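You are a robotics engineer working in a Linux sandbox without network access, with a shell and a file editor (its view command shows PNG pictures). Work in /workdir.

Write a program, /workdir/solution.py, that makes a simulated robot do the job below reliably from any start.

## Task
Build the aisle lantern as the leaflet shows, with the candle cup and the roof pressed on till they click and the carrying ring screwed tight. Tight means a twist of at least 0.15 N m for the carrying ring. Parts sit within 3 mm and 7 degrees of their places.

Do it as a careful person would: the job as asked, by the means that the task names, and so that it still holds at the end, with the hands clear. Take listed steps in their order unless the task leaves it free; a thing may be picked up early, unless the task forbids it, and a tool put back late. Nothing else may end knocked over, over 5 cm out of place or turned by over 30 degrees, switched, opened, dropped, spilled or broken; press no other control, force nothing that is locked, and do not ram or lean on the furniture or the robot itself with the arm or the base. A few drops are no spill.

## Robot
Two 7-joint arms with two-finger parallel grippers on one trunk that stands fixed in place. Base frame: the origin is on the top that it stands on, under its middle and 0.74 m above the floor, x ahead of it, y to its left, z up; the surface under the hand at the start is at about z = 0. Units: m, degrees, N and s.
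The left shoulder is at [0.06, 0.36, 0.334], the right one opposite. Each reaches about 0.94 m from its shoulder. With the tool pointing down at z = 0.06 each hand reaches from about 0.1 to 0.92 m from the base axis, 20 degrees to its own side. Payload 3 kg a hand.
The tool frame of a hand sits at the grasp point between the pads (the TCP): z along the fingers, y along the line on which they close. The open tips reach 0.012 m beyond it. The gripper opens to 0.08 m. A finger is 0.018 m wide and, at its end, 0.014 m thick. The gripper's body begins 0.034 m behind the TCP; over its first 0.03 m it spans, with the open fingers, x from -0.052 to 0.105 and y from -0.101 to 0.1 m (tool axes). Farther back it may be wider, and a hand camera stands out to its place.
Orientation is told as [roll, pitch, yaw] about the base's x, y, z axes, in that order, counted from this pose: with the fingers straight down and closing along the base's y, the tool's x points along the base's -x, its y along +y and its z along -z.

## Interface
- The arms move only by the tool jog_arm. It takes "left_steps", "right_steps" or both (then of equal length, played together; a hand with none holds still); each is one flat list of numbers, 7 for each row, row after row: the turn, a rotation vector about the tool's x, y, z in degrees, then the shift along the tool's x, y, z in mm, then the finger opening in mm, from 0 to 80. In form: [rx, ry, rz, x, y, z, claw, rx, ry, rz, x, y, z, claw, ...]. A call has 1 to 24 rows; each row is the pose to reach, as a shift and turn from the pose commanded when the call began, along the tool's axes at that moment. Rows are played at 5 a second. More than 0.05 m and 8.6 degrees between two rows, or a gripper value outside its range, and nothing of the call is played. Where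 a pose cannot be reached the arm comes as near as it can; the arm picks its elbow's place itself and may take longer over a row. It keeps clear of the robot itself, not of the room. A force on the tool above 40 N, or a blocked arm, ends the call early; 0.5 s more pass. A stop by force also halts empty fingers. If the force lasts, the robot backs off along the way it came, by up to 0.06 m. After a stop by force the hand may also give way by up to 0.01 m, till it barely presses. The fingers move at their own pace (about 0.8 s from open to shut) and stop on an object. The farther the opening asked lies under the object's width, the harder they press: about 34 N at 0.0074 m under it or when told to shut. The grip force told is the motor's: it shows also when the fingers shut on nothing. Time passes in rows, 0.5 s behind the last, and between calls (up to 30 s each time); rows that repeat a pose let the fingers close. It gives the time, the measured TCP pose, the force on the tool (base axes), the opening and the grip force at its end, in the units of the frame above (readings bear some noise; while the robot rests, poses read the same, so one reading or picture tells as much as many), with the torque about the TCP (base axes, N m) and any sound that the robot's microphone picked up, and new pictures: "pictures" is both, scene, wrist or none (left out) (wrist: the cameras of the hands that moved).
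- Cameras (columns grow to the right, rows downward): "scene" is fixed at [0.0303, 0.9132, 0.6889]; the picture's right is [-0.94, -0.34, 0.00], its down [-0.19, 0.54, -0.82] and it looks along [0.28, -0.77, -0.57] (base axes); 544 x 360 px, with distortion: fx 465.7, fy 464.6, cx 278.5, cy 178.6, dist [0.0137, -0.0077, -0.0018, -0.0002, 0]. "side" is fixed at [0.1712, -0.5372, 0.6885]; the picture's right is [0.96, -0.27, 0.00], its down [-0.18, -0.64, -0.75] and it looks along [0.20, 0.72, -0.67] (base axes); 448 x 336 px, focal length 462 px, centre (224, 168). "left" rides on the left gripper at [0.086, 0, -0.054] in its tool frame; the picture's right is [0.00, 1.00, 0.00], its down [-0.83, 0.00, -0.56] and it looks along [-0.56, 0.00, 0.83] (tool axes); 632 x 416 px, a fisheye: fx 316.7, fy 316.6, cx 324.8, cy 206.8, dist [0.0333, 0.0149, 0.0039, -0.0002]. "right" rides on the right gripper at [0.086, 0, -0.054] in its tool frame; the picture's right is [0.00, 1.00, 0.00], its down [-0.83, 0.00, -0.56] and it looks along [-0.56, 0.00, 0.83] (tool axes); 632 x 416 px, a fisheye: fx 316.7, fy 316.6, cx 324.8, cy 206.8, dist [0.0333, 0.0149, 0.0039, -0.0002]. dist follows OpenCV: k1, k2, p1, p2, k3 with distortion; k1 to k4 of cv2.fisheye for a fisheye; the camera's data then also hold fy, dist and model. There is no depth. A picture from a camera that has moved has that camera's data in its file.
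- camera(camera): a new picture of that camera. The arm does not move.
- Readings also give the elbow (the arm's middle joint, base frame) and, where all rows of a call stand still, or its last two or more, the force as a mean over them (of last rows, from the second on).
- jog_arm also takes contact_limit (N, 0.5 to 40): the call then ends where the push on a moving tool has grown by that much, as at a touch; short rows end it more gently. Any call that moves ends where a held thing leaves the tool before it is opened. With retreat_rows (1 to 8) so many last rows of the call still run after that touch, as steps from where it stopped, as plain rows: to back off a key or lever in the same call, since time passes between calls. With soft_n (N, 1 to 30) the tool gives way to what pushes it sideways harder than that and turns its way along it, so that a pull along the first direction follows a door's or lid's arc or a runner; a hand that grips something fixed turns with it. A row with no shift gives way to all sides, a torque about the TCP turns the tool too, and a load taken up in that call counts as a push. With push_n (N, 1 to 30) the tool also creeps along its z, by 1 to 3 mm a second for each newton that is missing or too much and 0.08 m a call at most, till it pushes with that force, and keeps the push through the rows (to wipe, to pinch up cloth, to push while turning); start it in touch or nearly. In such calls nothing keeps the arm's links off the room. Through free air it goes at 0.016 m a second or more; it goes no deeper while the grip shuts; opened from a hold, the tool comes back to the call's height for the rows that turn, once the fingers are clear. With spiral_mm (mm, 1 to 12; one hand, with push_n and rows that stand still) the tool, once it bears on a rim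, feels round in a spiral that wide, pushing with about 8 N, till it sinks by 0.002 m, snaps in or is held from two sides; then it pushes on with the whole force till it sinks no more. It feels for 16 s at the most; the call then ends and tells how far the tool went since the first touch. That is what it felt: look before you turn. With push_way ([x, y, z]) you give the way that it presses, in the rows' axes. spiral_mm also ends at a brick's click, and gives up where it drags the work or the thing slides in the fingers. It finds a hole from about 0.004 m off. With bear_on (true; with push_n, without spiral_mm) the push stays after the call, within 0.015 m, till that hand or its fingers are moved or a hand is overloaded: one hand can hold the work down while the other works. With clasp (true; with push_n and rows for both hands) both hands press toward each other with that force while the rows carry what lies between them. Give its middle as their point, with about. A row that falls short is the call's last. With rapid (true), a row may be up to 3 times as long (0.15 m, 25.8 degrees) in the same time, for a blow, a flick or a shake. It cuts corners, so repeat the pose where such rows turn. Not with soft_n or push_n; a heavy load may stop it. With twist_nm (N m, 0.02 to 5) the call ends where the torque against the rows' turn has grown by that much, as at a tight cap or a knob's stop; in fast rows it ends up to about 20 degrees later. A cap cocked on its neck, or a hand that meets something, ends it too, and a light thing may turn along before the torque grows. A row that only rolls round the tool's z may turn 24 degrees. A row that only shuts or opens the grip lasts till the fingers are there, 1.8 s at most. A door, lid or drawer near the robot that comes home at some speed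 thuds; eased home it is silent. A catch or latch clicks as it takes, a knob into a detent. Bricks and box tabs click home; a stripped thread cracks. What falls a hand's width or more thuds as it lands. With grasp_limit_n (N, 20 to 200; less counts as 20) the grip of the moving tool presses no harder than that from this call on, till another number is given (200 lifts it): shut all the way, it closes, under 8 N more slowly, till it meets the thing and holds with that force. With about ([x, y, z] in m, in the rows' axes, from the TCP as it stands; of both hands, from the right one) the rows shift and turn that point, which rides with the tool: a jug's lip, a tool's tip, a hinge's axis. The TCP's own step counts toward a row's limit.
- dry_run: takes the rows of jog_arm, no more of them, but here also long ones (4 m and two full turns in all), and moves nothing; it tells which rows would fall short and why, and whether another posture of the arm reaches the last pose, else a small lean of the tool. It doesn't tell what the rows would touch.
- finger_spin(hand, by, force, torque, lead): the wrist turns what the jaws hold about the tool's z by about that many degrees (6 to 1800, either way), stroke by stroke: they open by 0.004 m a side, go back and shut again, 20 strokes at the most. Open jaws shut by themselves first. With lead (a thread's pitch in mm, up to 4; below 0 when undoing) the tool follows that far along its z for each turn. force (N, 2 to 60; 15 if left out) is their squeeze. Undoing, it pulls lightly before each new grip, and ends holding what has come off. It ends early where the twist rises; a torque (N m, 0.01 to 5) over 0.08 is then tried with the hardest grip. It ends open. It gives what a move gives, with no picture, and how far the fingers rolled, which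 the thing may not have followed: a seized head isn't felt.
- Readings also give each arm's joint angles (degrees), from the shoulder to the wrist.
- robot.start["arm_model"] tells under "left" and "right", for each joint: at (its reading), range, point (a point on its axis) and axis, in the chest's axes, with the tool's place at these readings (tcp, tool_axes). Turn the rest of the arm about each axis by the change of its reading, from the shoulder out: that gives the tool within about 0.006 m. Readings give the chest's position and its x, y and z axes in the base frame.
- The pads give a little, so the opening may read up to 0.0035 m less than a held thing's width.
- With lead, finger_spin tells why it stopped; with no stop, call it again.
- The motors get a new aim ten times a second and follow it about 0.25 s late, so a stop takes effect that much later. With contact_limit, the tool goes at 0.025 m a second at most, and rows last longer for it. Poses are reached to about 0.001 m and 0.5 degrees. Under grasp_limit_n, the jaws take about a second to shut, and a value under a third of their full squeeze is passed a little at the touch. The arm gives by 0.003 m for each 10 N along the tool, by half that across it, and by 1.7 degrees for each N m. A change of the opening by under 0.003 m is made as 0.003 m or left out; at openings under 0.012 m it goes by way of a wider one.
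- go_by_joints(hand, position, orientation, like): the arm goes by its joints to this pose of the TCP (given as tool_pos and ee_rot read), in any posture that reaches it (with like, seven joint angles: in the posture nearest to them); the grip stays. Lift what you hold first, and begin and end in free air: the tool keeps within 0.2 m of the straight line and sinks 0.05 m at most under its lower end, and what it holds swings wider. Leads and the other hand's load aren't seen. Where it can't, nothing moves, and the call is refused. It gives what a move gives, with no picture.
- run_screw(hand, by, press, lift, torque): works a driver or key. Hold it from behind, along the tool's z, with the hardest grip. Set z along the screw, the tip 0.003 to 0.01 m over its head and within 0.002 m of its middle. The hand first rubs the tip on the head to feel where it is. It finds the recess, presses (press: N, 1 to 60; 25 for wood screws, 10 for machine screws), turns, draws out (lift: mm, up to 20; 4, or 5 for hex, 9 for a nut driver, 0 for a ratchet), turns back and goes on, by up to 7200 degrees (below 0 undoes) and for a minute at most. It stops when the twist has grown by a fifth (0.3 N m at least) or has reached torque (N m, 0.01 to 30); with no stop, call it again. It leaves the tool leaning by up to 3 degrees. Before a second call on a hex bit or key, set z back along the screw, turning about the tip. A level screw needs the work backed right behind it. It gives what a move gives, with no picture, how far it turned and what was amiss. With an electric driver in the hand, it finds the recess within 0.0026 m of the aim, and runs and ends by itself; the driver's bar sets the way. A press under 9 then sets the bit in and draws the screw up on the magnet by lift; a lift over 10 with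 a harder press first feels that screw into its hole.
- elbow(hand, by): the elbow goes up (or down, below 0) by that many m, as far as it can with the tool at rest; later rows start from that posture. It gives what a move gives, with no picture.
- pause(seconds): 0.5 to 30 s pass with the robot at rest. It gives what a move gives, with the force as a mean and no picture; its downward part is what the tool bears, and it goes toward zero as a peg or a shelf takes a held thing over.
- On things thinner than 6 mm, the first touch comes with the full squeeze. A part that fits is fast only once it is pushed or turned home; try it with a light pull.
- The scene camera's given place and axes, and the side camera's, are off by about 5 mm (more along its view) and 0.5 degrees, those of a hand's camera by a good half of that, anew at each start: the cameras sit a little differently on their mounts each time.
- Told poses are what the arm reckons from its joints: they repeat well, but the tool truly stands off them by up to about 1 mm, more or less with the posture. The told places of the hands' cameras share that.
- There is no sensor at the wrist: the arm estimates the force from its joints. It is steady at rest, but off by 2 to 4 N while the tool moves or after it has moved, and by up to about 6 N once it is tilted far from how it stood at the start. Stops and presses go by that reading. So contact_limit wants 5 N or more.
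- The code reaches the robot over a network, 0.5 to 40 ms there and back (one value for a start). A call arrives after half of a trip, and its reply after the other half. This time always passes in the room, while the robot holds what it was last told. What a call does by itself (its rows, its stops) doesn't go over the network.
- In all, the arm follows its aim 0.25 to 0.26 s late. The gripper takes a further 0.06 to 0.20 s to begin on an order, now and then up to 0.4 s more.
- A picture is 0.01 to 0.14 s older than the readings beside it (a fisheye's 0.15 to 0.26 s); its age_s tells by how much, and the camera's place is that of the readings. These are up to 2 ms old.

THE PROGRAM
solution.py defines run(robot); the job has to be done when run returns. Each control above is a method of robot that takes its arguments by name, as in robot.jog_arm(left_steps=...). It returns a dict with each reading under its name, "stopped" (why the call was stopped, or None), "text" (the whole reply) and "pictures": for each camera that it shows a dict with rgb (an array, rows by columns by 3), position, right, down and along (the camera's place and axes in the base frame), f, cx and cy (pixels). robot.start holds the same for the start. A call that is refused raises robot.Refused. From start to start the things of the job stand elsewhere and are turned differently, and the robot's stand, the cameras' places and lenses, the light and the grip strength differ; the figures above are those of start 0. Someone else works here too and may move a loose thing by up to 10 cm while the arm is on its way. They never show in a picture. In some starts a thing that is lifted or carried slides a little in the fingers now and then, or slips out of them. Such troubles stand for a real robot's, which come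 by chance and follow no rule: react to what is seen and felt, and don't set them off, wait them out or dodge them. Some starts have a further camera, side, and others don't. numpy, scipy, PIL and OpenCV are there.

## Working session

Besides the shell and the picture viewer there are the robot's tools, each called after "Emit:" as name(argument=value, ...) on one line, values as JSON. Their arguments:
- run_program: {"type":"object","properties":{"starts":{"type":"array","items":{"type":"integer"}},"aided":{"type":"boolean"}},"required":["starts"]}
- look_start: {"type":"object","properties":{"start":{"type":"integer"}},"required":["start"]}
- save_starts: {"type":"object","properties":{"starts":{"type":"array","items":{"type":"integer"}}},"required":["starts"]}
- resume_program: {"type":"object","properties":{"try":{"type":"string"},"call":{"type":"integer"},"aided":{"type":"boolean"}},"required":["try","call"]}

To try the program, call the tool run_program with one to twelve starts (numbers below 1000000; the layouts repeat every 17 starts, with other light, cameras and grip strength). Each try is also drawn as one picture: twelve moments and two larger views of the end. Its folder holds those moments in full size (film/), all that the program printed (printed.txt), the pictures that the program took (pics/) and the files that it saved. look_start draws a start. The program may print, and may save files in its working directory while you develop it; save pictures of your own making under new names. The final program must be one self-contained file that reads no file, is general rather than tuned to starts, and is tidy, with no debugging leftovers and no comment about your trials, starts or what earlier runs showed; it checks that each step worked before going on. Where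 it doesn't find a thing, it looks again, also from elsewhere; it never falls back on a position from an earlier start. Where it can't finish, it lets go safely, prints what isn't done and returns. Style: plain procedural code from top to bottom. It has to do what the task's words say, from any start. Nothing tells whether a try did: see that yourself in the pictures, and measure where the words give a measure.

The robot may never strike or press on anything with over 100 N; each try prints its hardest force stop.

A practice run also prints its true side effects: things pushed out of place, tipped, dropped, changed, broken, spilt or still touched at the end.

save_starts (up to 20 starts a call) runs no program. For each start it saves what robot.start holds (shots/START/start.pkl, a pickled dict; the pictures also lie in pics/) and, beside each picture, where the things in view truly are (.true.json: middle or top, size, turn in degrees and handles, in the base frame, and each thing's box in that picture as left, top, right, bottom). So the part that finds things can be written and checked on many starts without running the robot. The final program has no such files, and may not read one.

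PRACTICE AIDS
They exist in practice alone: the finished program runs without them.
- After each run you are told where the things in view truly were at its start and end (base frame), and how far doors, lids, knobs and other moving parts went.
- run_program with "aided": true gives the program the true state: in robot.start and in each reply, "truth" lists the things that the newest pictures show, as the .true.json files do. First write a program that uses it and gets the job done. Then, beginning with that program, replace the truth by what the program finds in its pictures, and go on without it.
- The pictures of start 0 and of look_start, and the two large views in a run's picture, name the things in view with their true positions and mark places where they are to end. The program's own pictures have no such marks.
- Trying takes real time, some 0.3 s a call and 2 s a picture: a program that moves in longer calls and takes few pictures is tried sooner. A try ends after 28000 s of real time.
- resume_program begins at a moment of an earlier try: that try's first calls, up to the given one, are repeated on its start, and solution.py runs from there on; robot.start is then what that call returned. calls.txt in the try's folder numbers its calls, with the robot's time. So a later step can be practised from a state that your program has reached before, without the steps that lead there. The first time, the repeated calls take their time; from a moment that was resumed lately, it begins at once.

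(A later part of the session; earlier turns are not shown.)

```bash
cd /workdir; cat runs/035_start116/printed.txt | head -50; head -c 9000 runs/035_start116/trace.txt
```

```text
  #8 look r cup moved 1.3 
  #9 look r cup moved 0.3 
take cup right cost 0.9 lean 0 -> True 0.0439 t 80.5
  [41 t83 cup] ['stopped in row 8 (right hand): the held thing left the tool; the commanded pose is now the']
cup: the cup slipped out of the fingers
found again cup
  #14 look l cup moved 0.8 
  #15 look l cup moved 0.5 
cup: the cup was not where the fingers sought it
found again cup
  #20 look r cup moved 2.5 
  #21 look r cup moved 0.7 
cup: the cup was not where the fingers sought it
found again cup
  #26 look r cup moved 2.3 
  #27 look r cup moved 0.8 
cup: the cup was not where the fingers sought it
found again cup
  #32 look r cup moved 1.2 
  #33 look r cup moved 52.9 
take cup right cost 1.9 lean 0 -> False 0.0621 t 295.8
  #34 look r cup moved 1.6 
  #35 look r cup moved 24.5 
take cup right cost 1.1 lean 0 -> False 0.0621 t 309.6
  #36 look l cup moved 27.6 
take cup left cost 0.7 lean 0 -> False 0.0762 t 330.8
  #37 look r cup moved 3.5 
  #38 look r cup moved 20.7 
take cup right cost 1.2 lean 0 -> False 0.0621 t 352.7
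  [posture off] left [-18.   1.  17.  86.  -8.  95.  -3.] [ 10.   0. -10.  -0.   0.   0.  -0.]
  #39 look l cup moved 24.5 
take cup left cost 0.8 lean 0 -> False 0.0762 t 374.5
  #40 look r cup moved 3.7 
  #41 look r cup moved 24.0 
take cup right cost 1.2 lean 0 -> False 0.0621 t 397.8
  #42 look l cup moved 27.6 
take cup left cost 0.7 lean 0 -> False 0.0762 t 417.9
  #43 look r cup moved 3.5 
  #44 look r cup moved 22.2 
take cup right cost 1.1 lean 0 -> False 0.0621 t 438.3
  #45 look l cup moved 25.9 
take cup left cost 0.7 lean 0 -> False 0.0762 t 457.8
  #46 look r cup moved 3.9 
  #47 look r cup moved 21.8 
take cup right cost 1.1 lean 0 -> False 0.0621 t 481.2
  #48 look l cup moved 25.5 
take cup left cost 0.8 lean 0 -> False 0.0762 t 502.5
  #49 look r cup moved 3.8 
  #50 look r cup moved 22.2 
take cup right cost 1.2 lean 0 -> False 0.0621 t 522.4
cup: cannot get hold of the cup
  [261 t526 ] ['right hand out of reach, approached as far as the arm can: row 6 (row 6: the arm is stretched; short by 0.019 m and 0.0 degrees)']
  #51 look l cup moved 25.0 
take cup left cost 0.7 lean 0 -> False 0.0762 t 545.7
  #52 look r cup moved 2.9 
  #53 look r cup moved 21.9 
take cup right cost 1.1 lean 0 -> False 0.0621 t 567.9
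  #54 look l cup moved 25.5 
take cup left cost 0.8 lean 0 -> False 0.0762 t 584.9
  #55 look r cup moved 3.6 
  #56 look r cup moved 25.8 
take cup right cost 1.2 lean 0 -> False 0.0621 t 606.0
  #57 look l cup moved 27.1 
take cup left cost 0.7 lean 0 -> False 0.0762 t 621.4
  #58 look r cup moved 1.4 
  #59 look r cup moved 21.6 
take cup right cost 1.1 lean 0 -> False 0.0621 t 643.2
  [posture off] left [-18.   1.  18.  86.  -8.  95.  -5.] [ 10.   0. -10.   0.   0.   0.  -0.]
  #60 look l cup moved 25.6 
take cup left cost 0.8 lean 0 -> False 0.0762 t 660.2
  #61 look r cup moved 4.0 
  #62 look r cup moved 25.2 
take cup right cost 1.1 lean 0 -> False 0.0621 t 683.1
  [posture off] left [-18.   1.  18.  86.  -8.  95.  -4.] [ 10.  -0. -11.   0.   0.   0.  -0.]
  #63 look l cup moved 26.3 
take cup left cost 0.7 lean 0 -> False 0.0762 t 704.1
  #64 look r cup moved 1.4 
  #65 look r cup moved 21.8 
take cup right cost 1.1 lean 0 -> False 0.0621 t 726.4
  #66 look l cup moved 26.1 
take cup left cost 0.7 lean 0 -> False 0.0762 t 747.6
  #67 look r cup moved 4.3 
  #68 look r cup moved 22.0 
take cup right cost 1.1 lean 0 -> False 0.0621 t 769.9
cup: cannot get hold of the cup
  [373 t773 ] ['right hand out of reach, approached as far as the arm can: row 6 (row 6: the arm is stretched; short by 0.01 m and 0.0 degrees)']
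  [posture off] left [-18.   1.  18.  86.  -8.  95.  -4.] [ 10.  -0. -10.   0.   0.  -0.  -0.]
  #69 look l cup moved 25.8 
take cup left cost 0.7 lean 0 -> False 0.0762 t 793.9
  #70 look r cup moved 4.3 
  #71 look r cup moved 24.8 
take cup right cost 1.1 lean 0 -> False 0.0621 t 817.9
  [posture off] left [-18.   1.  18.  86.  -8.  95.  -3.] [ 10.  -0. -10.  -0.   0.   0.  -0.]
  #72 look l cup moved 28.7 
take cup left cost 0.7 lean 0 -> False 0.0762 t 835.5
  #73 look r cup moved 4.0 
  #74 look r cup moved 24.2 
take cup right cost 1.1 lean 0 -> False 0.0621 t 856.9
  #75 look l cup moved 28.2 
take cup left cost 0.7 lean 0 -> False 0.0762 t 873.8
  #76 look r cup moved 4.1 
  #77 look r cup moved 22.6 
take cup right cost 1.1 lean 0 -> False 0.0621 t 896.3
  [posture off] left [-18.   1.  18.  86.  -8.  95.  -4.] [ 10.   0. -10.  -0.   0.   0.   0.]
  #78 look l cup moved 26.6 
take cup left cost 0.7 lean 0 -> False 0.0762 t 913.4
  #79 look r cup moved 3.8 
  #80 look r cup moved 24.3 
take cup right cost 1.1 lean 0 -> False 0.0621 t 934.1
  #81 look l cup moved 28.0 
take cup left cost 0.7 lean 0 -> False 0.0762 t 954.9
  #82 look r cup moved 3.6 
  #83 look r cup moved 22.5 
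take cup right cost 1.1 lean 0 -> False 0.0621 t 975.5
  #84 look l cup moved 25.8 
take cup left cost 0.7 lean 0 -> False 0.0762 t 994.8
  #85 look r cup moved 3.4 
  #86 look r cup moved 21.1 
take cup right cost 1.1 lean 0 -> False 0.0621 t 1015.7
cup: cannot get hold of the cup
  [486 t1019 ] ['right hand out of reach, approached as far as the arm can: row 6 (row 6: the arm is stretched; short by 0.019 m and 0.0 degrees)']
  [489 t1021 ] ['right hand out of reach, approached as far as the arm can: row 1 (row 1: the arm is stretched; short by 0.01 m and 0.0 degrees)']
  [492 t1023 ] ['right hand out of reach, approached as far as the arm can: row 1 (row 1: the arm is stretched; short by 0.007 m and 0.0 degrees)']
  [495 t1026 ] ['right hand out of reach, approached as far as the arm can: row 2 (row 2: the arm is stretched; short by 0.012 m and 0.0 degrees)']
Not done: cup, candle, clearing, pane 1, pane 2, pane 3, pane 4, roof, hood, ring, screwing
END calls 495 pics 87 sim 1025.8 real 1248 cpu 253
```

```bash
cd /workdir; cat runs/035_start118/trace.txt | cut -c1-260
```

```text
  #8 look r frame moved 1.9 
  #9 look r frame moved 0.2 
take frame right cost -0.2 lean 0 -> True 0.014 t 78.7
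  #10 look r frame moved 0.5 
slid frame
  #11 look r cup moved 3.0 
  #12 look r cup moved 0.5 
take cup right cost 1.0 lean 15 -> True 0.0446 t 105.8
put down
  #15 look r cup moved 0.4 
  #16 look r cup moved 116.8 
take cup right cost 0.5 lean 0 -> False 0.0616 t 133.8
  #17 look r cup moved 0.9 
  #18 look r cup moved 0.4 
take cup right cost 0.6 lean 0 -> True 0.0446 t 149.8
  #19 look r frame moved 0.8  | cup 
  #20 look r frame moved 0.9  | cup 
 lower True 0.0016 False
  #21 look r frame moved 0.2  | cup 
  [97 t173 cup] ['heard: snap']
 pushed 22 True [-1.7, -8.3, 21.0]
  #22 look r candle moved 0.7 
  #23 look r candle moved 0.1 
take candle right cost 0.7 lean 0 -> True 0.0355 t 196.1
  #24 look r frame moved 1.3  | candle 
  #25 look r frame moved 0.9  | candle 
 lower True -0.0001 False
  #26 look r frame moved 0.1  | candle 
  [posture off] left [ 76.   2.   0. 127.  -0.  51.  14.] [-21.   0.  22.  -0.  -1.   0.   1.]
  #27 look l block moved 1.0 
  #28 look l block moved 0.4 
take pane 1 left cost 2.2 lean 0 -> True 0.0027 t 252.7
  #29 look l frame moved 1.5  | pane 1 
  #30 look l frame moved 0.4  | pane 1 
 lower True 0.0001 False
  #31 look l frame moved 1.1  | pane 1 
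  #32 look l block moved 0.4 
  #33 look l block moved 0.2 
take pane 2 left cost 2.3 lean 15 -> True 0.0027 t 297.9
  #34 look l frame moved 1.8  | pane 2 
  #35 look l frame moved 0.6  | pane 2 
 lower True 0.001 False
  #36 look l frame moved 0.8  | pane 2 
  #37 look r block moved 1.9 
  #38 look r block moved 0.6 
take pane 3 right cost 2.1 lean 0 -> True 0.0027 t 352.1
  #39 look r frame moved 0.7  | pane 3 
  #40 look r frame moved 0.7  | pane 3 
 lower True -0.0001 False
  #41 look r frame moved 0.9  | pane 3 
  #42 look r block moved 0.6 
  #43 look r block moved 0.6 
take pane 4 right cost 1.8 lean 0 -> True 0.0027 t 391.6
  [refused] go_by_joints right [ -33.    7.  102.  123.  -21.   80. -197.] [0.28 0.05 0.3 ] from [   9.   -9.   49.  139.  -11.   64. -134.]
pane 4: the right arm has no way there: it found no way there; nothing moved
  [refused] go_by_joints right [ -33.    7.  102.  123.  -21.   80. -197.] [0.28 0.05 0.3 ] from [  12.  -17.   45.  134.   -6.   76. -141.]
pane 4: the right arm has no way there: it found no way there; nothing moved
put down
pane 4: the pane 4 cannot be set in with this grip
  #46 look l block moved 1.6 
  #47 look l block moved 0.8 
take pane 4 left cost 2.1 lean 15 -> True 0.0027 t 443.4
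  #48 look l frame moved 1.6  | pane 4 
  #49 look l frame moved 0.8  | pane 4 
 lower True 0.0013 False
  #50 look l frame moved 0.8  | pane 4 
  #51 look l roof moved 2.2 
  #52 look l roof moved 0.7 
take roof left cost 0.2 lean 0 -> True 0.0356 t 485.7
put down
  #55 look r roof moved 0.8 
  #56 look r roof moved 0.3 
take roof right cost 0.2 lean 0 -> True 0.0356 t 528.1
  [posture off] right [  72.   -2.   -0.  129.    0.   53. -124.] [-22.   0.  22.  -0.   1.  -0.  -1.]
  #57 look r frame moved 1.7  | roof 
  #58 look r frame moved 0.5  | roof 
 lower True 0.001 False
  #59 look r frame moved 0.3  | roof 
  [306 t548 roof] ['heard: snap']
 pushed 28 True [-3.3, -11.1, 25.9]
  #60 look r hood moved 1.7 
  #61 look r hood moved 0.4 
take hood right cost 0.7 lean 0 -> True 0.0518 t 570.5
  #62 look r roof moved 0.2  | hood 
  #63 look r roof moved 0.2  | hood 
 lower True -0.0003 False
  #64 look r roof moved 0.3  | hood 
  #65 look r ring moved 1.8 
  #66 look r ring moved 0.9 
take ring right cost 3.1 lean 15 -> True 0.0272 t 634.9
  [refused] go_by_joints right [ 53.  -9.  -8. 148. -90.   9. -83.] [0.37 0.03 0.26] from [  42.  -10.    6.  160. -158.  -22.  -43.]
ring: the right arm has no way there: it found no way there; nothing moved
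  [352 t644 ] ['right hand out of reach, approached as far as the arm can: row 4 (row 4: joint 5, 6 at its end (1 is at the shoulder); short by 0.021 m and 0.0 degree']
  [refused] go_by_joints right [ 68.  -4. -21. 150. -67.  -6. -83.] [0.32 0.07 0.24] from [  38.  -25.   12.  158. -139.  -28.  -27.]
ring: the right arm has no way there: it found no way there; nothing moved
  [357 t650 ] ['right hand out of reach, approached as far as the arm can: row 4 (row 4: joint 5, 6 at its end (1 is at the shoulder); short by 0.015 m and 0.0 degree']
  [refused] go_by_joints right [  45.   -9.    4.  145. -100.   -6.  -53.] [0.3  0.07 0.28] from [  60.  -28.   -0.  150. -164.  -33.    5.]
ring: the right arm has no way there: it found no way there; nothing moved
  [361 t653 ] ['right hand out of reach, approached as far as the arm can: row 1 (row 1: joint 5, 6 at its end (1 is at the shoulder); short by 0.013 m and 0.0 degree']
  [refused] go_by_joints right [ 61.  -9. -12. 146. -93.  -7. -57.] [0.28 0.08 0.29] from [  60.  -28.   -0.  150. -164.  -33.    5.]
ring: the right arm has no way there: it found no way there; nothing moved
  [365 t656 ] ['right hand out of reach, approached as far as the arm can: row 1 (row 1: joint 5, 6 at its end (1 is at the shoulder); short by 0.012 m and 0.0 degree']
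  [refused] go_by_joints right [ 79.  -6. -27. 146. -79.  -8. -67.] [0.28 0.1  0.28] from [  60.  -28.   -1.  150. -163.  -33.    4.]
ring: the right arm has no way there: it found no way there; nothing moved
  [369 t659 ] ['right hand out of reach, approached as far as the arm can: row 1 (row 1: joint 5, 6 at its end (1 is at the shoulder); short by 0.011 m and 0.0 degree']
  [refused] go_by_joints right [ 45.  -9.   4. 145. -99.  -6. -53.] [0.3  0.07 0.29] from [  60.  -28.   -1.  150. -163.  -33.    4.]
ring: the right arm has no way there: it found no way there; nothing moved
  [373 t662 ] ['right hand out of reach, approached as far as the arm can: row 1 (row 1: joint 5, 6 at its end (1 is at the shoulder); short by 0.009 m and 0.0 degree']
  [refused] go_by_joints right [ 61.  -9. -12. 146. -93.  -7. -57.] [0.29 0.08 0.3 ] from [  60.  -29.   -0.  150. -163.  -33.    4.]
ring: the right arm has no way there: it found no way there; nothing moved
  [377 t665 ] ['right hand out of reach, approached as far as the arm can: row 1 (row 1: joint 5, 6 at its end (1 is at the shoulder); short by 0.008 m and 0.0 degree']
  [refused] go_by_joints right [ 79.  -6. -27. 146. -79.  -8. -67.] [0.28 0.1  0.28] from [  60.  -29.   -0.  150. -163.  -33.    5.]
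ring: the right arm has no way there: it found no way there; nothing moved
  [381 t668 ] ['right hand out of reach, approached as far as the arm can: row 1 (row 1: joint 5, 6 at its end (1 is at the shoulder); short by 0.006 m and 0.0 degree']
  [refused] go_by_joints right [  46.  -19.    6.  146. -100.  -11.   39.] [0.24 0.08 0.35] from [  60.  -29.   -1.  150. -163.  -33.    4.]
ring: the right arm has no way there: it found no way there; nothing moved
  [385 t672 ] ['right hand out of reach, approached as far as the arm can: row 1 (row 1: joint 5, 6 at its end (1 is at the shoulder); short by 0.006 m and 0.0 degree']
  [refused] go_by_joints right [  58.  -21.   -6.  145. -103.   -8.   41.] [0.26 0.08 0.39] from [  60.  -29.   -0.  150. -163.  -33.    4.]
ring: the right arm has no way there: it found no way there; nothing moved
  [refused] go_by_joints right [  47.  -19.    6.  146. -100.  -11.   39.] [0.24 0.09 0.36] from [  60.  -29.   -1.  150. -163.  -33.    4.]
  [395 t691 ] ['stopped in row 1 (right hand): the force on the tool passed its limit at 40 N (the reading']
  [398 t697 ] ['right hand out of reach, approached as far as the arm can: row 14 (row 14: joint 5, 6 at its end (1 is at the shoulder); short by 0.005 m and 0.0 degr']
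Not done: ring, screwing
END calls 398 pics 78 sim 696.8 real 1110 cpu 118
```

```bash
cd /workdir; cat src/p7_hands.py
```

```text
# ---------------------------------------------------------------- taking things and putting them down


def anchor_of(job, name):
    """The thing that shows best where this one is."""
    group = group_of(job, name)
    return "roof" if "roof" in group else group[0]


def look_for(job, hand, name):
    """Finds a thing anew in a picture. Returns how far it is from where it was thought to be."""
    anchor = anchor_of(job, name)
    before = job.things[anchor]
    # One view cannot tell how a clear pane lies; it can only check its place.
    if not locate(job, [take_view(job, hand)], anchor, round_about=anchor not in PANES):
        rise(job, hand, 0.3)
        find_again(job, anchor)
        return np.inf
    points = shape_of(anchor).shell
    return np.linalg.norm(carried(footing(job.things[anchor]), points) - carried(footing(before), points), axis=1).max()


def tool_for(job, hand, name, spot, height=0.0):
    """The tool's pose that brings the load, or else the tool itself, that high over a spot on a thing."""
    grip = inverse(job.held[hand].in_tool) if hand in job.held else np.eye(4)
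    return shift(z=height) @ footing(job.things[name]) @ spot @ grip


def close_in(job, plan, name, spot, low):
    """Goes to a low height over a spot on a thing and checks its place by sight. Returns False if it has moved."""
    hand = plan.hand
    travel(job, hand, shift(z=plan.height) @ plan.tool, plan.postures)
    moved = look_for(job, hand, name)
    if moved > 0.012:
        return False
    if moved > 0.004:
        move_freely(job, hand, tool_for(job, hand, name, spot, plan.height))
    for _ in range(3):
        if not move(job, hand, tool_for(job, hand, name, spot, low), contact_limit=10):
            job.failed[hand].append(plan.postures[0])
            break
        if look_for(job, hand, name) > 0.012:
            break
        if distance(tool_for(job, hand, name, spot, low), job.aim[hand]) < 0.0025:
            return True
    rise(job, hand, plan.tool[2, 3] + plan.height)
    return False


def grasp(job, hand, name, in_tool, widths, for_building=True):
    """Shuts the fingers on a thing. Returns False, with the fingers open again, if they do not find its width."""
    opening = job.opening[hand]
    set_opening(job, hand, 0, grasp_limit_n=20 if name == "candle" else 200)
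    found = job.now[hand + "_grip_width"]
    if not widths[0] <= found <= widths[1]:
        set_opening(job, hand, opening)
        return False
    job.held[hand] = SimpleNamespace(name=name, in_tool=in_tool, width=found, opening=opening, for_building=for_building)
    return True


def release(job, hand):
    load = job.held.pop(hand)
    job.things[load.name] = tool_of(job, hand) @ load.in_tool
    set_opening(job, hand, load.opening)


def scoop(job, hand, name):
    """Slips the lower finger under the head of a flat pane and tips the pane up. Returns the tool's pose at the end."""
    pane = job.things[name]
    tool = pane @ inverse(STAND_OFF) @ inverse(pane) @ job.aim[hand]
    if move(job, hand, pane @ shift(0, -0.065, 0.01) @ inverse(pane) @ tool, contact_limit=8):
        move(job, hand, tool, contact_limit=8)
        job.things[name] = pane @ TIPPED_UP @ shift(z=-0.0065)  # Its edge slides toward the fingertip as it rises.
    return tool


def take(job, name, plan):
    """Grips a thing as planned. Returns False, with the hand up again, if that has to be planned anew."""
    hand = plan.hand
    grip = inverse(footing(job.things[name])) @ plan.tool
    variant = inverse(job.things[name]) @ plan.pose
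    top = carried(job.things[name], shape_of(name).shell)[:, 2].max()
    set_opening(job, hand, opening_for(name, plan.pose))
    low = max(top + 0.025 - plan.tool[2, 3], 0.11 - (plan.tool @ job.mounts[hand])[2, 3], 0.02)
    if not close_in(job, plan, name, grip, low):
        return False
    tool = tool_for(job, hand, name, grip)
    if move(job, hand, tool, contact_limit=8) and lies_flat(name, plan.pose):
        tool = scoop(job, hand, name)
    if distance(job.aim[hand], tool) < 0.002:
        widths = (0.003, 0.07) if lies(plan.pose) and not plan.for_building else GRIPPED[kind_of(name)]
        in_tool = inverse(job.aim[hand]) @ job.things[name] @ variant
        if grasp(job, hand, name, in_tool, widths, plan.for_building):
            return True
    job.failed[hand].append(plan.postures[0])
    rise(job, hand, plan.tool[2, 3] + plan.height)
    if name != "frame":
        lose(job, name, "was not where the fingers sought it")
    return False


def lift(job, hand):
    """Lifts what the hand has gripped off its place."""
    rise(job, hand, job.aim[hand][2, 3] + LIFT)
    if job.held[hand].name in job.rack:
        job.rack.remove(job.held[hand].name)


def put_down(job, hand, spots):
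    """Sets the load down at the first of the spots that the hand can reach."""
    load = job.held[hand]
    take_view(job, hand)
    for spot in spots:
        plan = best_reach(job, hand, load.name, alike(load.name, [spot]), inverse(load.in_tool), LIFT)
        if plan:
            travel(job, hand, shift(z=LIFT) @ plan.tool, plan.postures)
            take_view(job, hand)
            move(job, hand, shift(z=-0.001) @ plan.pose @ inverse(load.in_tool), contact_limit=6)
            if distance(tool_of(job, hand) @ load.in_tool, plan.pose) < (0.01 if load.name in PANES else 0.005):
                release(job, hand)
                job.things[load.name] = plan.pose
                if load.name in PANES:
                    job.rack.append(load.name)
            rise(job, hand, plan.tool[2, 3] + LIFT)
            if hand not in job.held:
                return
    raise Trouble(f"no place to put the {load.name} down")


def slide_frame(job, goal):
    """Slides the frame over the table by one of its posts. Once the roof is on, it is carried low by the stud."""
    plan = plan_grip(job, "frame", job.things["frame"], [goal])
    if plan is None:
        out_of_reach(job, "frame")
    if take(job, "frame", plan):
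        hand = plan.hand
        load = job.held.pop(hand)
        raised = shift(z=0.015 if "roof" in job.lantern else 0.002)
        move(job, hand, raised @ job.aim[hand])
        move(job, hand, raised @ goal @ inverse(load.in_tool), contact_limit=15)
        frame = tool_of(job, hand) @ load.in_tool
        relocate(job, "frame", shift(*frame[:2, 3]) @ turn("z", heading(frame[:3, 0])))
        move(job, hand, job.things["frame"] @ inverse(load.in_tool), contact_limit=8)
        set_opening(job, hand, load.opening)
        rise(job, hand, plan.tool[2, 3] + LIFT)
        look_for(job, hand, "frame")


def move_aside(job, name, spots, hemmed=()):
    """Moves a thing to one of the spots, or else moves what keeps the hands from it."""
    if plan_grip(job, name, job.things[name], [], for_building=False):
        for spot in spots:
            plan = plan_grip(job, name, job.things[name], [spot], for_building=False)
            if plan:
                if take(job, name, plan):
                    lift(job, plan.hand)
                    put_down(job, plan.hand, [spot] + free_places(job, name))
                return
    blocker, places = blocker_of(job, [*hemmed, name])
    if blocker == "frame":
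        slide_frame(job, places[0])
    else:
        move_aside(job, blocker, places, [*hemmed, name])


def right_pane(job, name):
    """Sweeps a pane that leans on its neighbour upright, with the fingertips just over the other panes, so that it
    drops back into its slot."""
    leaning = job.things[name]
    upright = shift(*leaning[:3, 3]) @ turn("z", heading(leaning[:3, 0]))
    plan = plan_grip(imagined(job, [], **{name: upright}), name, upright, [], for_building=False)
    if plan is None:
        out_of_reach(job, name)
    hand = plan.hand
    tips = plan.tool[2, 3] - 0.012 * abs(plan.tool[2, 2]) - 0.009 * abs(plan.tool[2, 0])
    last = inverse(footing(leaning)) @ shift(z=0.134 - tips) @ plan.tool
    set_opening(job, hand, 0.06)
    if close_in(job, plan, name, shift(0.045) @ last, 0.04):
        if move(job, hand, tool_for(job, hand, name, shift(0.045) @ last), contact_limit=8):
            step = difference(job.aim[hand], tool_for(job, hand, name, last))
            parts = np.minimum(np.arange(1, 21) / 16, 1)
            jog(job, hand, [(step * part, 0.06 - 0.046 * part) for part in parts], contact_limit=8)
            set_opening(job, hand, 0.004)
        lose(job, name, "has been pushed upright")


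def drag_pane(job, name, plan):
    """Presses on a flat pane with the fingertips and drags it to the planned perch."""
    hand = plan.hand
    spot = inverse(footing(job.things[name])) @ plan.tool
    set_opening(job, hand, 0.044)
    if not close_in(job, plan, name, spot, 0.03):
        return
    pane = job.things[name]
    move(job, hand, tool_for(job, hand, name, spot), contact_limit=8)
    jog(job, hand, [(np.zeros(6), 0.044)] * 20, push_n=5)
    if job.aim[hand][2, 3] > plan.perch[2, 3]:
        if lean(pane) > 95:
            # Only its foot rests on the block, so it must not turn yet.
            move(job, hand, shift(*pane[:2, 2] * -0.035) @ job.aim[hand], 0.03, push_n=5)
        move(job, hand, shift(z=-0.0125) @ plan.last, 0.03, push_n=5)
        job.things[name] = plan.perch
    lose(job, name, "has been dragged to where a finger can get under it")


def raise_pane(job, name):
    """Lifts a pane that lies on the block if its head juts out where a finger can get under it, or else drags it
    to such a perch."""
    block, ends = job.things["block"], np.array([(0, 0, 0), (0, 0, 0.123)])
    panes = [pane for pane in both_ways(job.things[name])
             if pane[2, 3] > 0.02 and np.all(np.abs(difference(block, pane)[:2]) < (0.1, 0.065))]
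    ways = [(np.abs(carried(perch, ends) - carried(pane, ends)).max(), pane, perch)
            for pane, perch in itertools.product(panes, block @ PERCHES) if perch[:3, 2] @ pane[:3, 2] > -0.7]
    for way, pane, perch in sorted(ways, key=lambda entry: entry[0]):
        job.things[name] = pane
        plan = plan_grip(job, name, pane if way < 0.012 else perch, [])
        if plan and way < 0.012:
            if take(job, name, plan):
                job.held[plan.hand].for_building = False
                lift(job, plan.hand)
            return
        plan = plan and plan_drag(job, name, perch)
        if plan:
            drag_pane(job, name, plan)
            return
    out_of_reach(job, name)


def fetch(job, name, seats, hands=HANDS):
    """Lifts a thing in a grip with which it can be put into one of its seats in the frame. Returns the hand."""
    for _ in range(12):
        for hand, load in list(job.held.items()):
            if load.name == name and load.for_building:
                return hand
            put_down(job, hand, free_places(job, load.name))
        if name in PANES and lies(job.things[name]):
            (raise_pane if lies_flat(name, job.things[name]) else right_pane)(job, name)
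            continue
        goals = [job.things["frame"] @ seat for seat in seats]
        plan = plan_grip(job, name, job.things[name], goals, hands)
        if plan is None:
            move_aside(job, name, handy_places(job, name, goals, hands))
        elif take(job, name, plan):
            lift(job, plan.hand)
    raise Trouble(f"cannot get hold of the {name}")
```

```bash
cd /workdir; cat src/p5_world.py
```

```text
# ---------------------------------------------------------------- keeping track of the things

STATIONS = {"left": (0.36, 0.27, 0.36), "right": (0.33, -0.13, 0.36)}


def group_of(job, name):
    """The things that move along with this one."""
    return next((group for group in (job.lantern, job.rack) if name in group), [name])


def vacant(job, holder, places):
    """The poses of those places in the block or the frame in which no pane stands."""
    panes = [job.things[name] for name in group_of(job, holder) if name in PANES]
    poses = [job.things[holder] @ place for place in places]
    return [pose for pose in poses if all(distance(pose, pane) > 0.03 for pane in panes)]


def relocate(job, name, pose):
    change = pose @ inverse(job.things[name])
    for member in group_of(job, name):
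        job.things[member] = change @ job.things[member]


def standing(job, but=()):
    """The shapes and poses of the things that are not in a hand."""
    held = [load.name for load in job.held.values()]
    return [(shape_of(name), pose) for name, pose in job.things.items() if name not in held and name not in but]


def footprints(job, but):
    """Points of the table that other things and the robot stand on."""
    feet = [grid_of(arm.points[0, :2], 0.05, 0.02) for arm in job.arms.values()] + [grid_of(np.zeros(2), 0.03, 0.02)]
    return np.vstack(feet + [carried(pose, form.shell)[:, :2] for form, pose in standing(job, but)])


def measure_load(view, load):
    """Finds how a held thing sits between the fingers now; it may have slid or swung in them."""
    form = shape_of(load.name)
    spread = (0.002, 0.0004, 0.002, 0.01, 0.04, 0.01)
    pose, match = fit(view, form, view.tool @ load.in_tool, view.tool, spread, view.blockers)
    if match < 0.45:
        for x, z, pitch in itertools.product((0, -0.004, 0.004), (0, 0.004, 0.008), (0, -3, 3, -7, 7)):
            guess = view.tool @ shift(x, 0, z) @ turn("y", pitch) @ load.in_tool
            other, other_match = fit(view, form, guess, view.tool, spread, view.blockers)
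            if other_match > match + 0.03:
                pose, match = other, other_match
    if match > 0.2:
        load.in_tool = inverse(view.tool) @ pose
    return match


def measure_pane(view, load):
    """A held pane shows only its edge, so it is the two ends of that edge which tell how it sits."""
    pose = fit(view, SHAPES["pane"], view.tool @ load.in_tool, view.tool, (1e-6, 0.0005, 1e-6, 0.005, 1e-6, 0.005),
               view.blockers)[0]
    side = np.sign(carried(inverse(pose), view.camera[:3, 3])[0])
    ends = np.array([(0.0485, 0, 0), (0.0485, 0, 0.123), (0.0415, 0, 0.123)]) * [side, 1, 1]
    marks = pixels_of(view, carried(pose, ends))
    rows = np.arange(marks[0, 1] - 40, marks[2, 1] + 40, 0.1)
    line = np.column_stack([np.polyval(np.polyfit(marks[:, 1], marks[:, 0], 1), rows), rows])
    before, after = (sampled(view.lab, line + (0, offset)) for offset in (-1, 1))
    beyond = sampled(view.lab, line - (0, 3))
    pale = np.hypot(beyond[:, 1], beyond[:, 2]) < 0.2 * (beyond[:, 0] + 16)
    change = np.linalg.norm((after - before) * CHANNEL_WEIGHTS, axis=1)
    paired = np.minimum(change, 2 * np.interp(rows + marks[2, 1] - marks[1, 1], rows, ndimage.maximum_filter(change, 60)))
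    merits = np.array([(after - before)[:, 1:] @ (0.5, 1) * pale, change + paired])
    merits *= np.exp(-((rows - marks[:2, 1:]) / 25) ** 2)
    found, clear = rows[np.argmax(merits, axis=1)], merits.max(axis=1) > 5

    def moved(step):
        return shift(step[0], 0, step[1]) @ turn("y", step[2])

    def misfit(step):
        ends_seen = pixels_of(view, carried(view.tool @ moved(step) @ inverse(view.tool) @ pose, ends[:2]))
        return np.r_[(ends_seen[:, 1] - found) * clear * 2, step / (0.001, 0.001, 0.7)]

    load.in_tool = moved(least_squares(misfit, np.zeros(3), x_scale=(0.001, 0.001, 1)).x) @ inverse(view.tool) @ pose


def take_view(job, hand):
    """A picture from the camera of a hand at rest."""
    job.now = job.robot.pause(seconds=0.5)
    take_note(job)
    view = read_view(job.robot.camera(camera=hand)["pictures"][hand])
    view.hand, view.tool = hand, tool_of(job, hand)
    view.camera = view.tool @ job.mounts[hand]
    view.blockers = [(hand_shape(job.now[hand + "_grip_width"]), view.tool)]
    if hand in job.held:
        load = job.held[hand]
        (measure_pane if kind_of(load.name) == "pane" else measure_load)(view, load)
        view.blockers.append((shape_of(load.name), view.tool @ load.in_tool))
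    view.maps = colour_maps(view, table_behind(view, job.table, view.blockers))
    return view


def wick_shows(view, candle):
    """Up to 1 if the wick shows on a lying candle, down to -1 if it plainly does not, 0 if the view cannot tell."""
    wick = np.array([(0, 0, z) for z in np.arange(0.051, 0.0551, 0.001)])
    pixels, across = edge_pixels(view, np.hstack([wick, unit(wick)]), candle)
    seen = inside(view, pixels, 10) & unhidden(view, carried(candle, wick), view.blockers + [(SHAPES["candle"], candle)])
    scale = view.focal[0] / distance(candle, view.camera)
    steps = np.arange(-0.006, 0.0061, 0.0005) * scale
    redness = sampled(view.lab, pixels[:, None] + steps[:, None] * across[:, None]).mean(axis=0) @ (-0.3, 1, 0)
    ridge = np.max(np.minimum(redness[:-12], redness[12:]) - redness[6:-6])
    return np.clip(ridge * 1000 / min(scale, 2500) - 1, -1, 1) * seen.mean() ** 2 * min(scale / 2000, 1)


def wick_up(views, candle, last):
    """The pose of a lying candle, turned end for end if its wick is at the other end."""
    return max(candle, candle @ shift(z=0.0492) @ turn("x", 180),
               key=lambda pose: sum(wick_shows(view, pose) for view in views) + 0.2 * pose[:3, 2] @ last[:3, 2])


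def both_ways(pane):
    """The pose of a pane, and its pose if the other end is taken for its foot."""
    return pane, pane @ shift(z=0.123) @ turn("y", 180)


def identify(job, views, name, rests, middle, reach):
    """The pose at which the thing best explains colours and edges in the views, or None if it does so nowhere."""
    form, last = shape_of(name), job.things.get(name)
    group = group_of(job, name)
    if last is None:
        riders = [("pane", slot) for slot in SLOTS if name == "block"]
    else:
        riders = [(rider, inverse(last) @ job.things[rider]) for rider in group if rider != name]
    same_colour = [(rider, pose) for rider, pose in riders if shape_of(rider).colour == form.colour]
    whole = joined([(name, np.eye(4))] + same_colour) if same_colour else GLASS if name in PANES else form
    but = group + ["block"] * (name in PANES)
    taken = footprints(job, but)
    guesses = [(0, guess) for turns in rests for guess in search(views, whole, turns, middle, reach, taken)]
    best, best_score = None, 0
    for bonus, guess in ([] if last is None else [(0.05, last)]) + guesses:
        view = max(views, key=lambda view: likeness([view], whole, guess[None])[0] / distance(guess, view.camera))
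        blockers = view.blockers + standing(job, but) + [(shape_of(rider), guess @ pose) for rider, pose in riders]
        pose, match = fit_on_table(view, form, guess, blockers, kind_of(name) in PERIODS or lies(guess))
        score = match + likeness(views, whole, pose[None])[0]
        if (score > 0.75 or bonus and match > 0.36) and score + bonus > best_score:
            best, best_score = pose, score + bonus
    return wick_up(views, best, last) if name == "candle" and best is not None and lean(best) > 85 else best


def rests_of(job, name):
    """The poses in which a thing may be met on the table, in lists of those that lean alike."""
    headings = [turn("z", angle) for angle in range(0, 360, 30)]
    if name == "ring":
        return [[turned @ rest for rest in RING_RESTS for turned in headings]]
    if name in PANES:
        return [[turn("z", angle) @ shift(z=foot) @ FLAT @ turn("x", slope) for angle in range(0, 360, 10)]
                for foot, slope in ((0, 0), (0.0317, 0), (0.034, 16), (0.048, 23))]
    tipped = [[turned @ shift(z=0.018 * np.sin(np.radians(tilt))) @ turn("y", tilt) for turned in headings]
              for tilt in TIPPED.get(name, ()) if name in job.dropped]
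    return [[turn("z", angle) for angle in range(0, PERIODS.get(name, 1), 15)]] + tipped


def locate(job, views, name, round_about=True):
    """Looks for a thing at the place where it was last, and round about. Returns whether it was found."""
    last = job.things[name]
    middle = carried(last, (shape_of(name).low + shape_of(name).high) / 2)[:2]
    rests = rests_of(job, name)
    if name in ("frame", "roof", "block"):
        rests = [[turn("z", angle) @ last for angle in (0, -12, 12, -24, 24, -36, 36)]]
    pose = identify(job, views, name, rests if round_about else [], middle, 0.12)
    if pose is not None:
        relocate(job, name, pose)
    return pose is not None


def discover(job, views, name):
    """Looks for a thing all over the table. Returns whether it was found."""
    pose = identify(job, views, name, rests_of(job, name), (0.38, 0.05), (0.38, 0.6))
    if pose is not None:
        job.things[name] = pose
    return pose is not None


def look_round(job, hand, place):
    """Up to four views from a place over the table, with the wrist rolled on by a quarter turn each time."""
    arm = job.arms[hand]
    postures, costs = easiest_postures(job, hand, (shift(*place) @ DOWN)[None])
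    postures = np.repeat(postures, 4, axis=0)
    postures[:, 6] = (arm.low[6] + arm.high[6]) / 2 + np.array([-135, -45, 45, 135])
    views = []
    for index in range(4 if np.isfinite(costs[0]) else 0):
        with suppress(NoWay):
            travel(job, hand, None, np.roll(postures, -index, axis=0))
            views.append(take_view(job, hand))
    return views


def set_mount(job, hand, mount, views):
    job.mounts[hand] = mount
    for view in views:
        view.camera = view.tool @ mount
        view.maps = colour_maps(view, table_behind(view, job.table, view.blockers))


def first_survey(job):
    """Finds the table and every thing on it, and how the cameras sit on the hands."""
    views = {hand: look_round(job, hand, STATIONS[hand]) for hand in HANDS}
    if not all(views.values()):
        raise Trouble("the hands cannot get over the table")
    everything = views["left"] + views["right"]
    job.table, job.wall = find_table(everything)
    for hand in HANDS:
        mounts = [mount_by_fingers(view, job.now[hand + "_grip_width"]) for view in views[hand][:2]]
        set_mount(job, hand, max(mounts, key=lambda result: result[1])[0], views[hand])
    names = [name for name in SHAPES if name != "pane"]
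    missing = [name for name in names if not discover(job, everything, name)]
    for hand in HANDS:
        set_mount(job, hand, tilt_of_camera(views[hand], job.things) @ job.mounts[hand], views[hand])
    for hand, place in (("right", (0.42, 0.1, 0.33)), ("left", (0.42, 0.4, 0.36)), ("right", (0.42, -0.32, 0.33))):
        if missing:
            everything += look_round(job, hand, place)
            missing = [name for name in missing if not discover(job, everything, name)]
    if set(missing) - {"leaflet"}:
        raise Trouble("cannot find the " + ", the ".join(missing))
    job.rack += PANES
    job.things.update({pane: job.things["block"] @ slot for pane, slot in zip(PANES, SLOTS)})


def outlooks(job, name):
    """Yields more and more views: from over the place where a thing was last, then from all over the table."""
    places = grid_of((0.38, 0.05), (0.14, 0.36), 0.02)
    places = places[cdist(places, [arm.points[0, :2] for arm in job.arms.values()]).min(axis=1) > 0.31]
    nearest = places[np.argmin(np.linalg.norm(places - job.things[name][:2, 3], axis=1))]
    first, second = HANDS if nearest[1] > 0.05 else HANDS[::-1]
    views = []
    for hand, place in ((first, (*nearest, 0.33)), (second, STATIONS[second]), (first, STATIONS[first]),
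                        ("right", (0.42, 0.1, 0.36))):
        views = views + look_round(job, hand, place)
        if views:
            yield views


def find_again(job, name):
    """Looks from several places for a thing that is not where it was."""
    for views in outlooks(job, name):
        if locate(job, views, name) or (len(views) > 4 and group_of(job, name) == [name] and discover(job, views, name)):
            return
    raise Trouble(f"cannot find the {name}")


def sight_pane(job, views, name, place, play):
    """How well the views are explained by a pane that has slid along its foot by up to that much from a place and
    leans a little, and its pose with the slide measured."""
    form, others = SHAPES["pane"], standing(job, [name])
    guesses = np.array([place @ shift(slide) @ turn("x", tilt)
                        for slide in np.arange(-play, play + 0.001, 0.004) for tilt in range(-3, 4)])
    guess = guesses[np.argmax(likeness(views, form, guesses, gap=0.004))]
    sightings = [(0, difference(place, guess)[0], 100)]
    for view in views:
        pose, match = best_fit(view, form, [guess @ turn("x", tilt) for tilt in (0, -2, 2)], guess,
                               (0.004, 0.0005, 0.0005, 0.015, 0.005, 0.005), view.blockers + others)
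        sightings.append((match + likeness([view], form, pose[None], gap=0.004)[0], difference(place, pose)[0],
                          len(seen_edges(view, form, guess, view.blockers + others))))
    sightings = np.array(sightings)
    score, slide = np.average(sightings[:, :2], axis=0, weights=sightings[:, 2])
    return score, place @ shift(slide)


def find_pane(job, name):
    """Finds a fallen pane in a free slot, leaning from there on its neighbour, in a free groove, or lying flat."""
    for views in outlooks(job, name):
        if not locate(job, views, "block", round_about=False):
            locate(job, views, "block")
        slots = vacant(job, "block", SLOTS)
        slots += [slot @ shift(z=0.021) @ turn("x", -27 * side) for slot in slots for side in (-1, 1)
                  if any(distance(slot @ shift(0, 0.048 * side), job.things[pane]) < 0.02 for pane in job.rack[1:])]
        sightings = [(*sight_pane(job, views, name, slot, 0.036), job.rack) for slot in slots]
        sightings += [(*sight_pane(job, views, name, groove, 0), job.lantern) for groove in vacant(job, "frame", GROOVES)]
        score, pose, group = max(sightings, key=lambda sighting: sighting[0])
        if score < 0.75 and locate(job, views, name) and lies_flat(name, job.things[name]):
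            return
        if score > 0.62:
            job.things[name] = pose
            group.append(name)
            return
    raise Trouble(f"cannot find the {name}")
```

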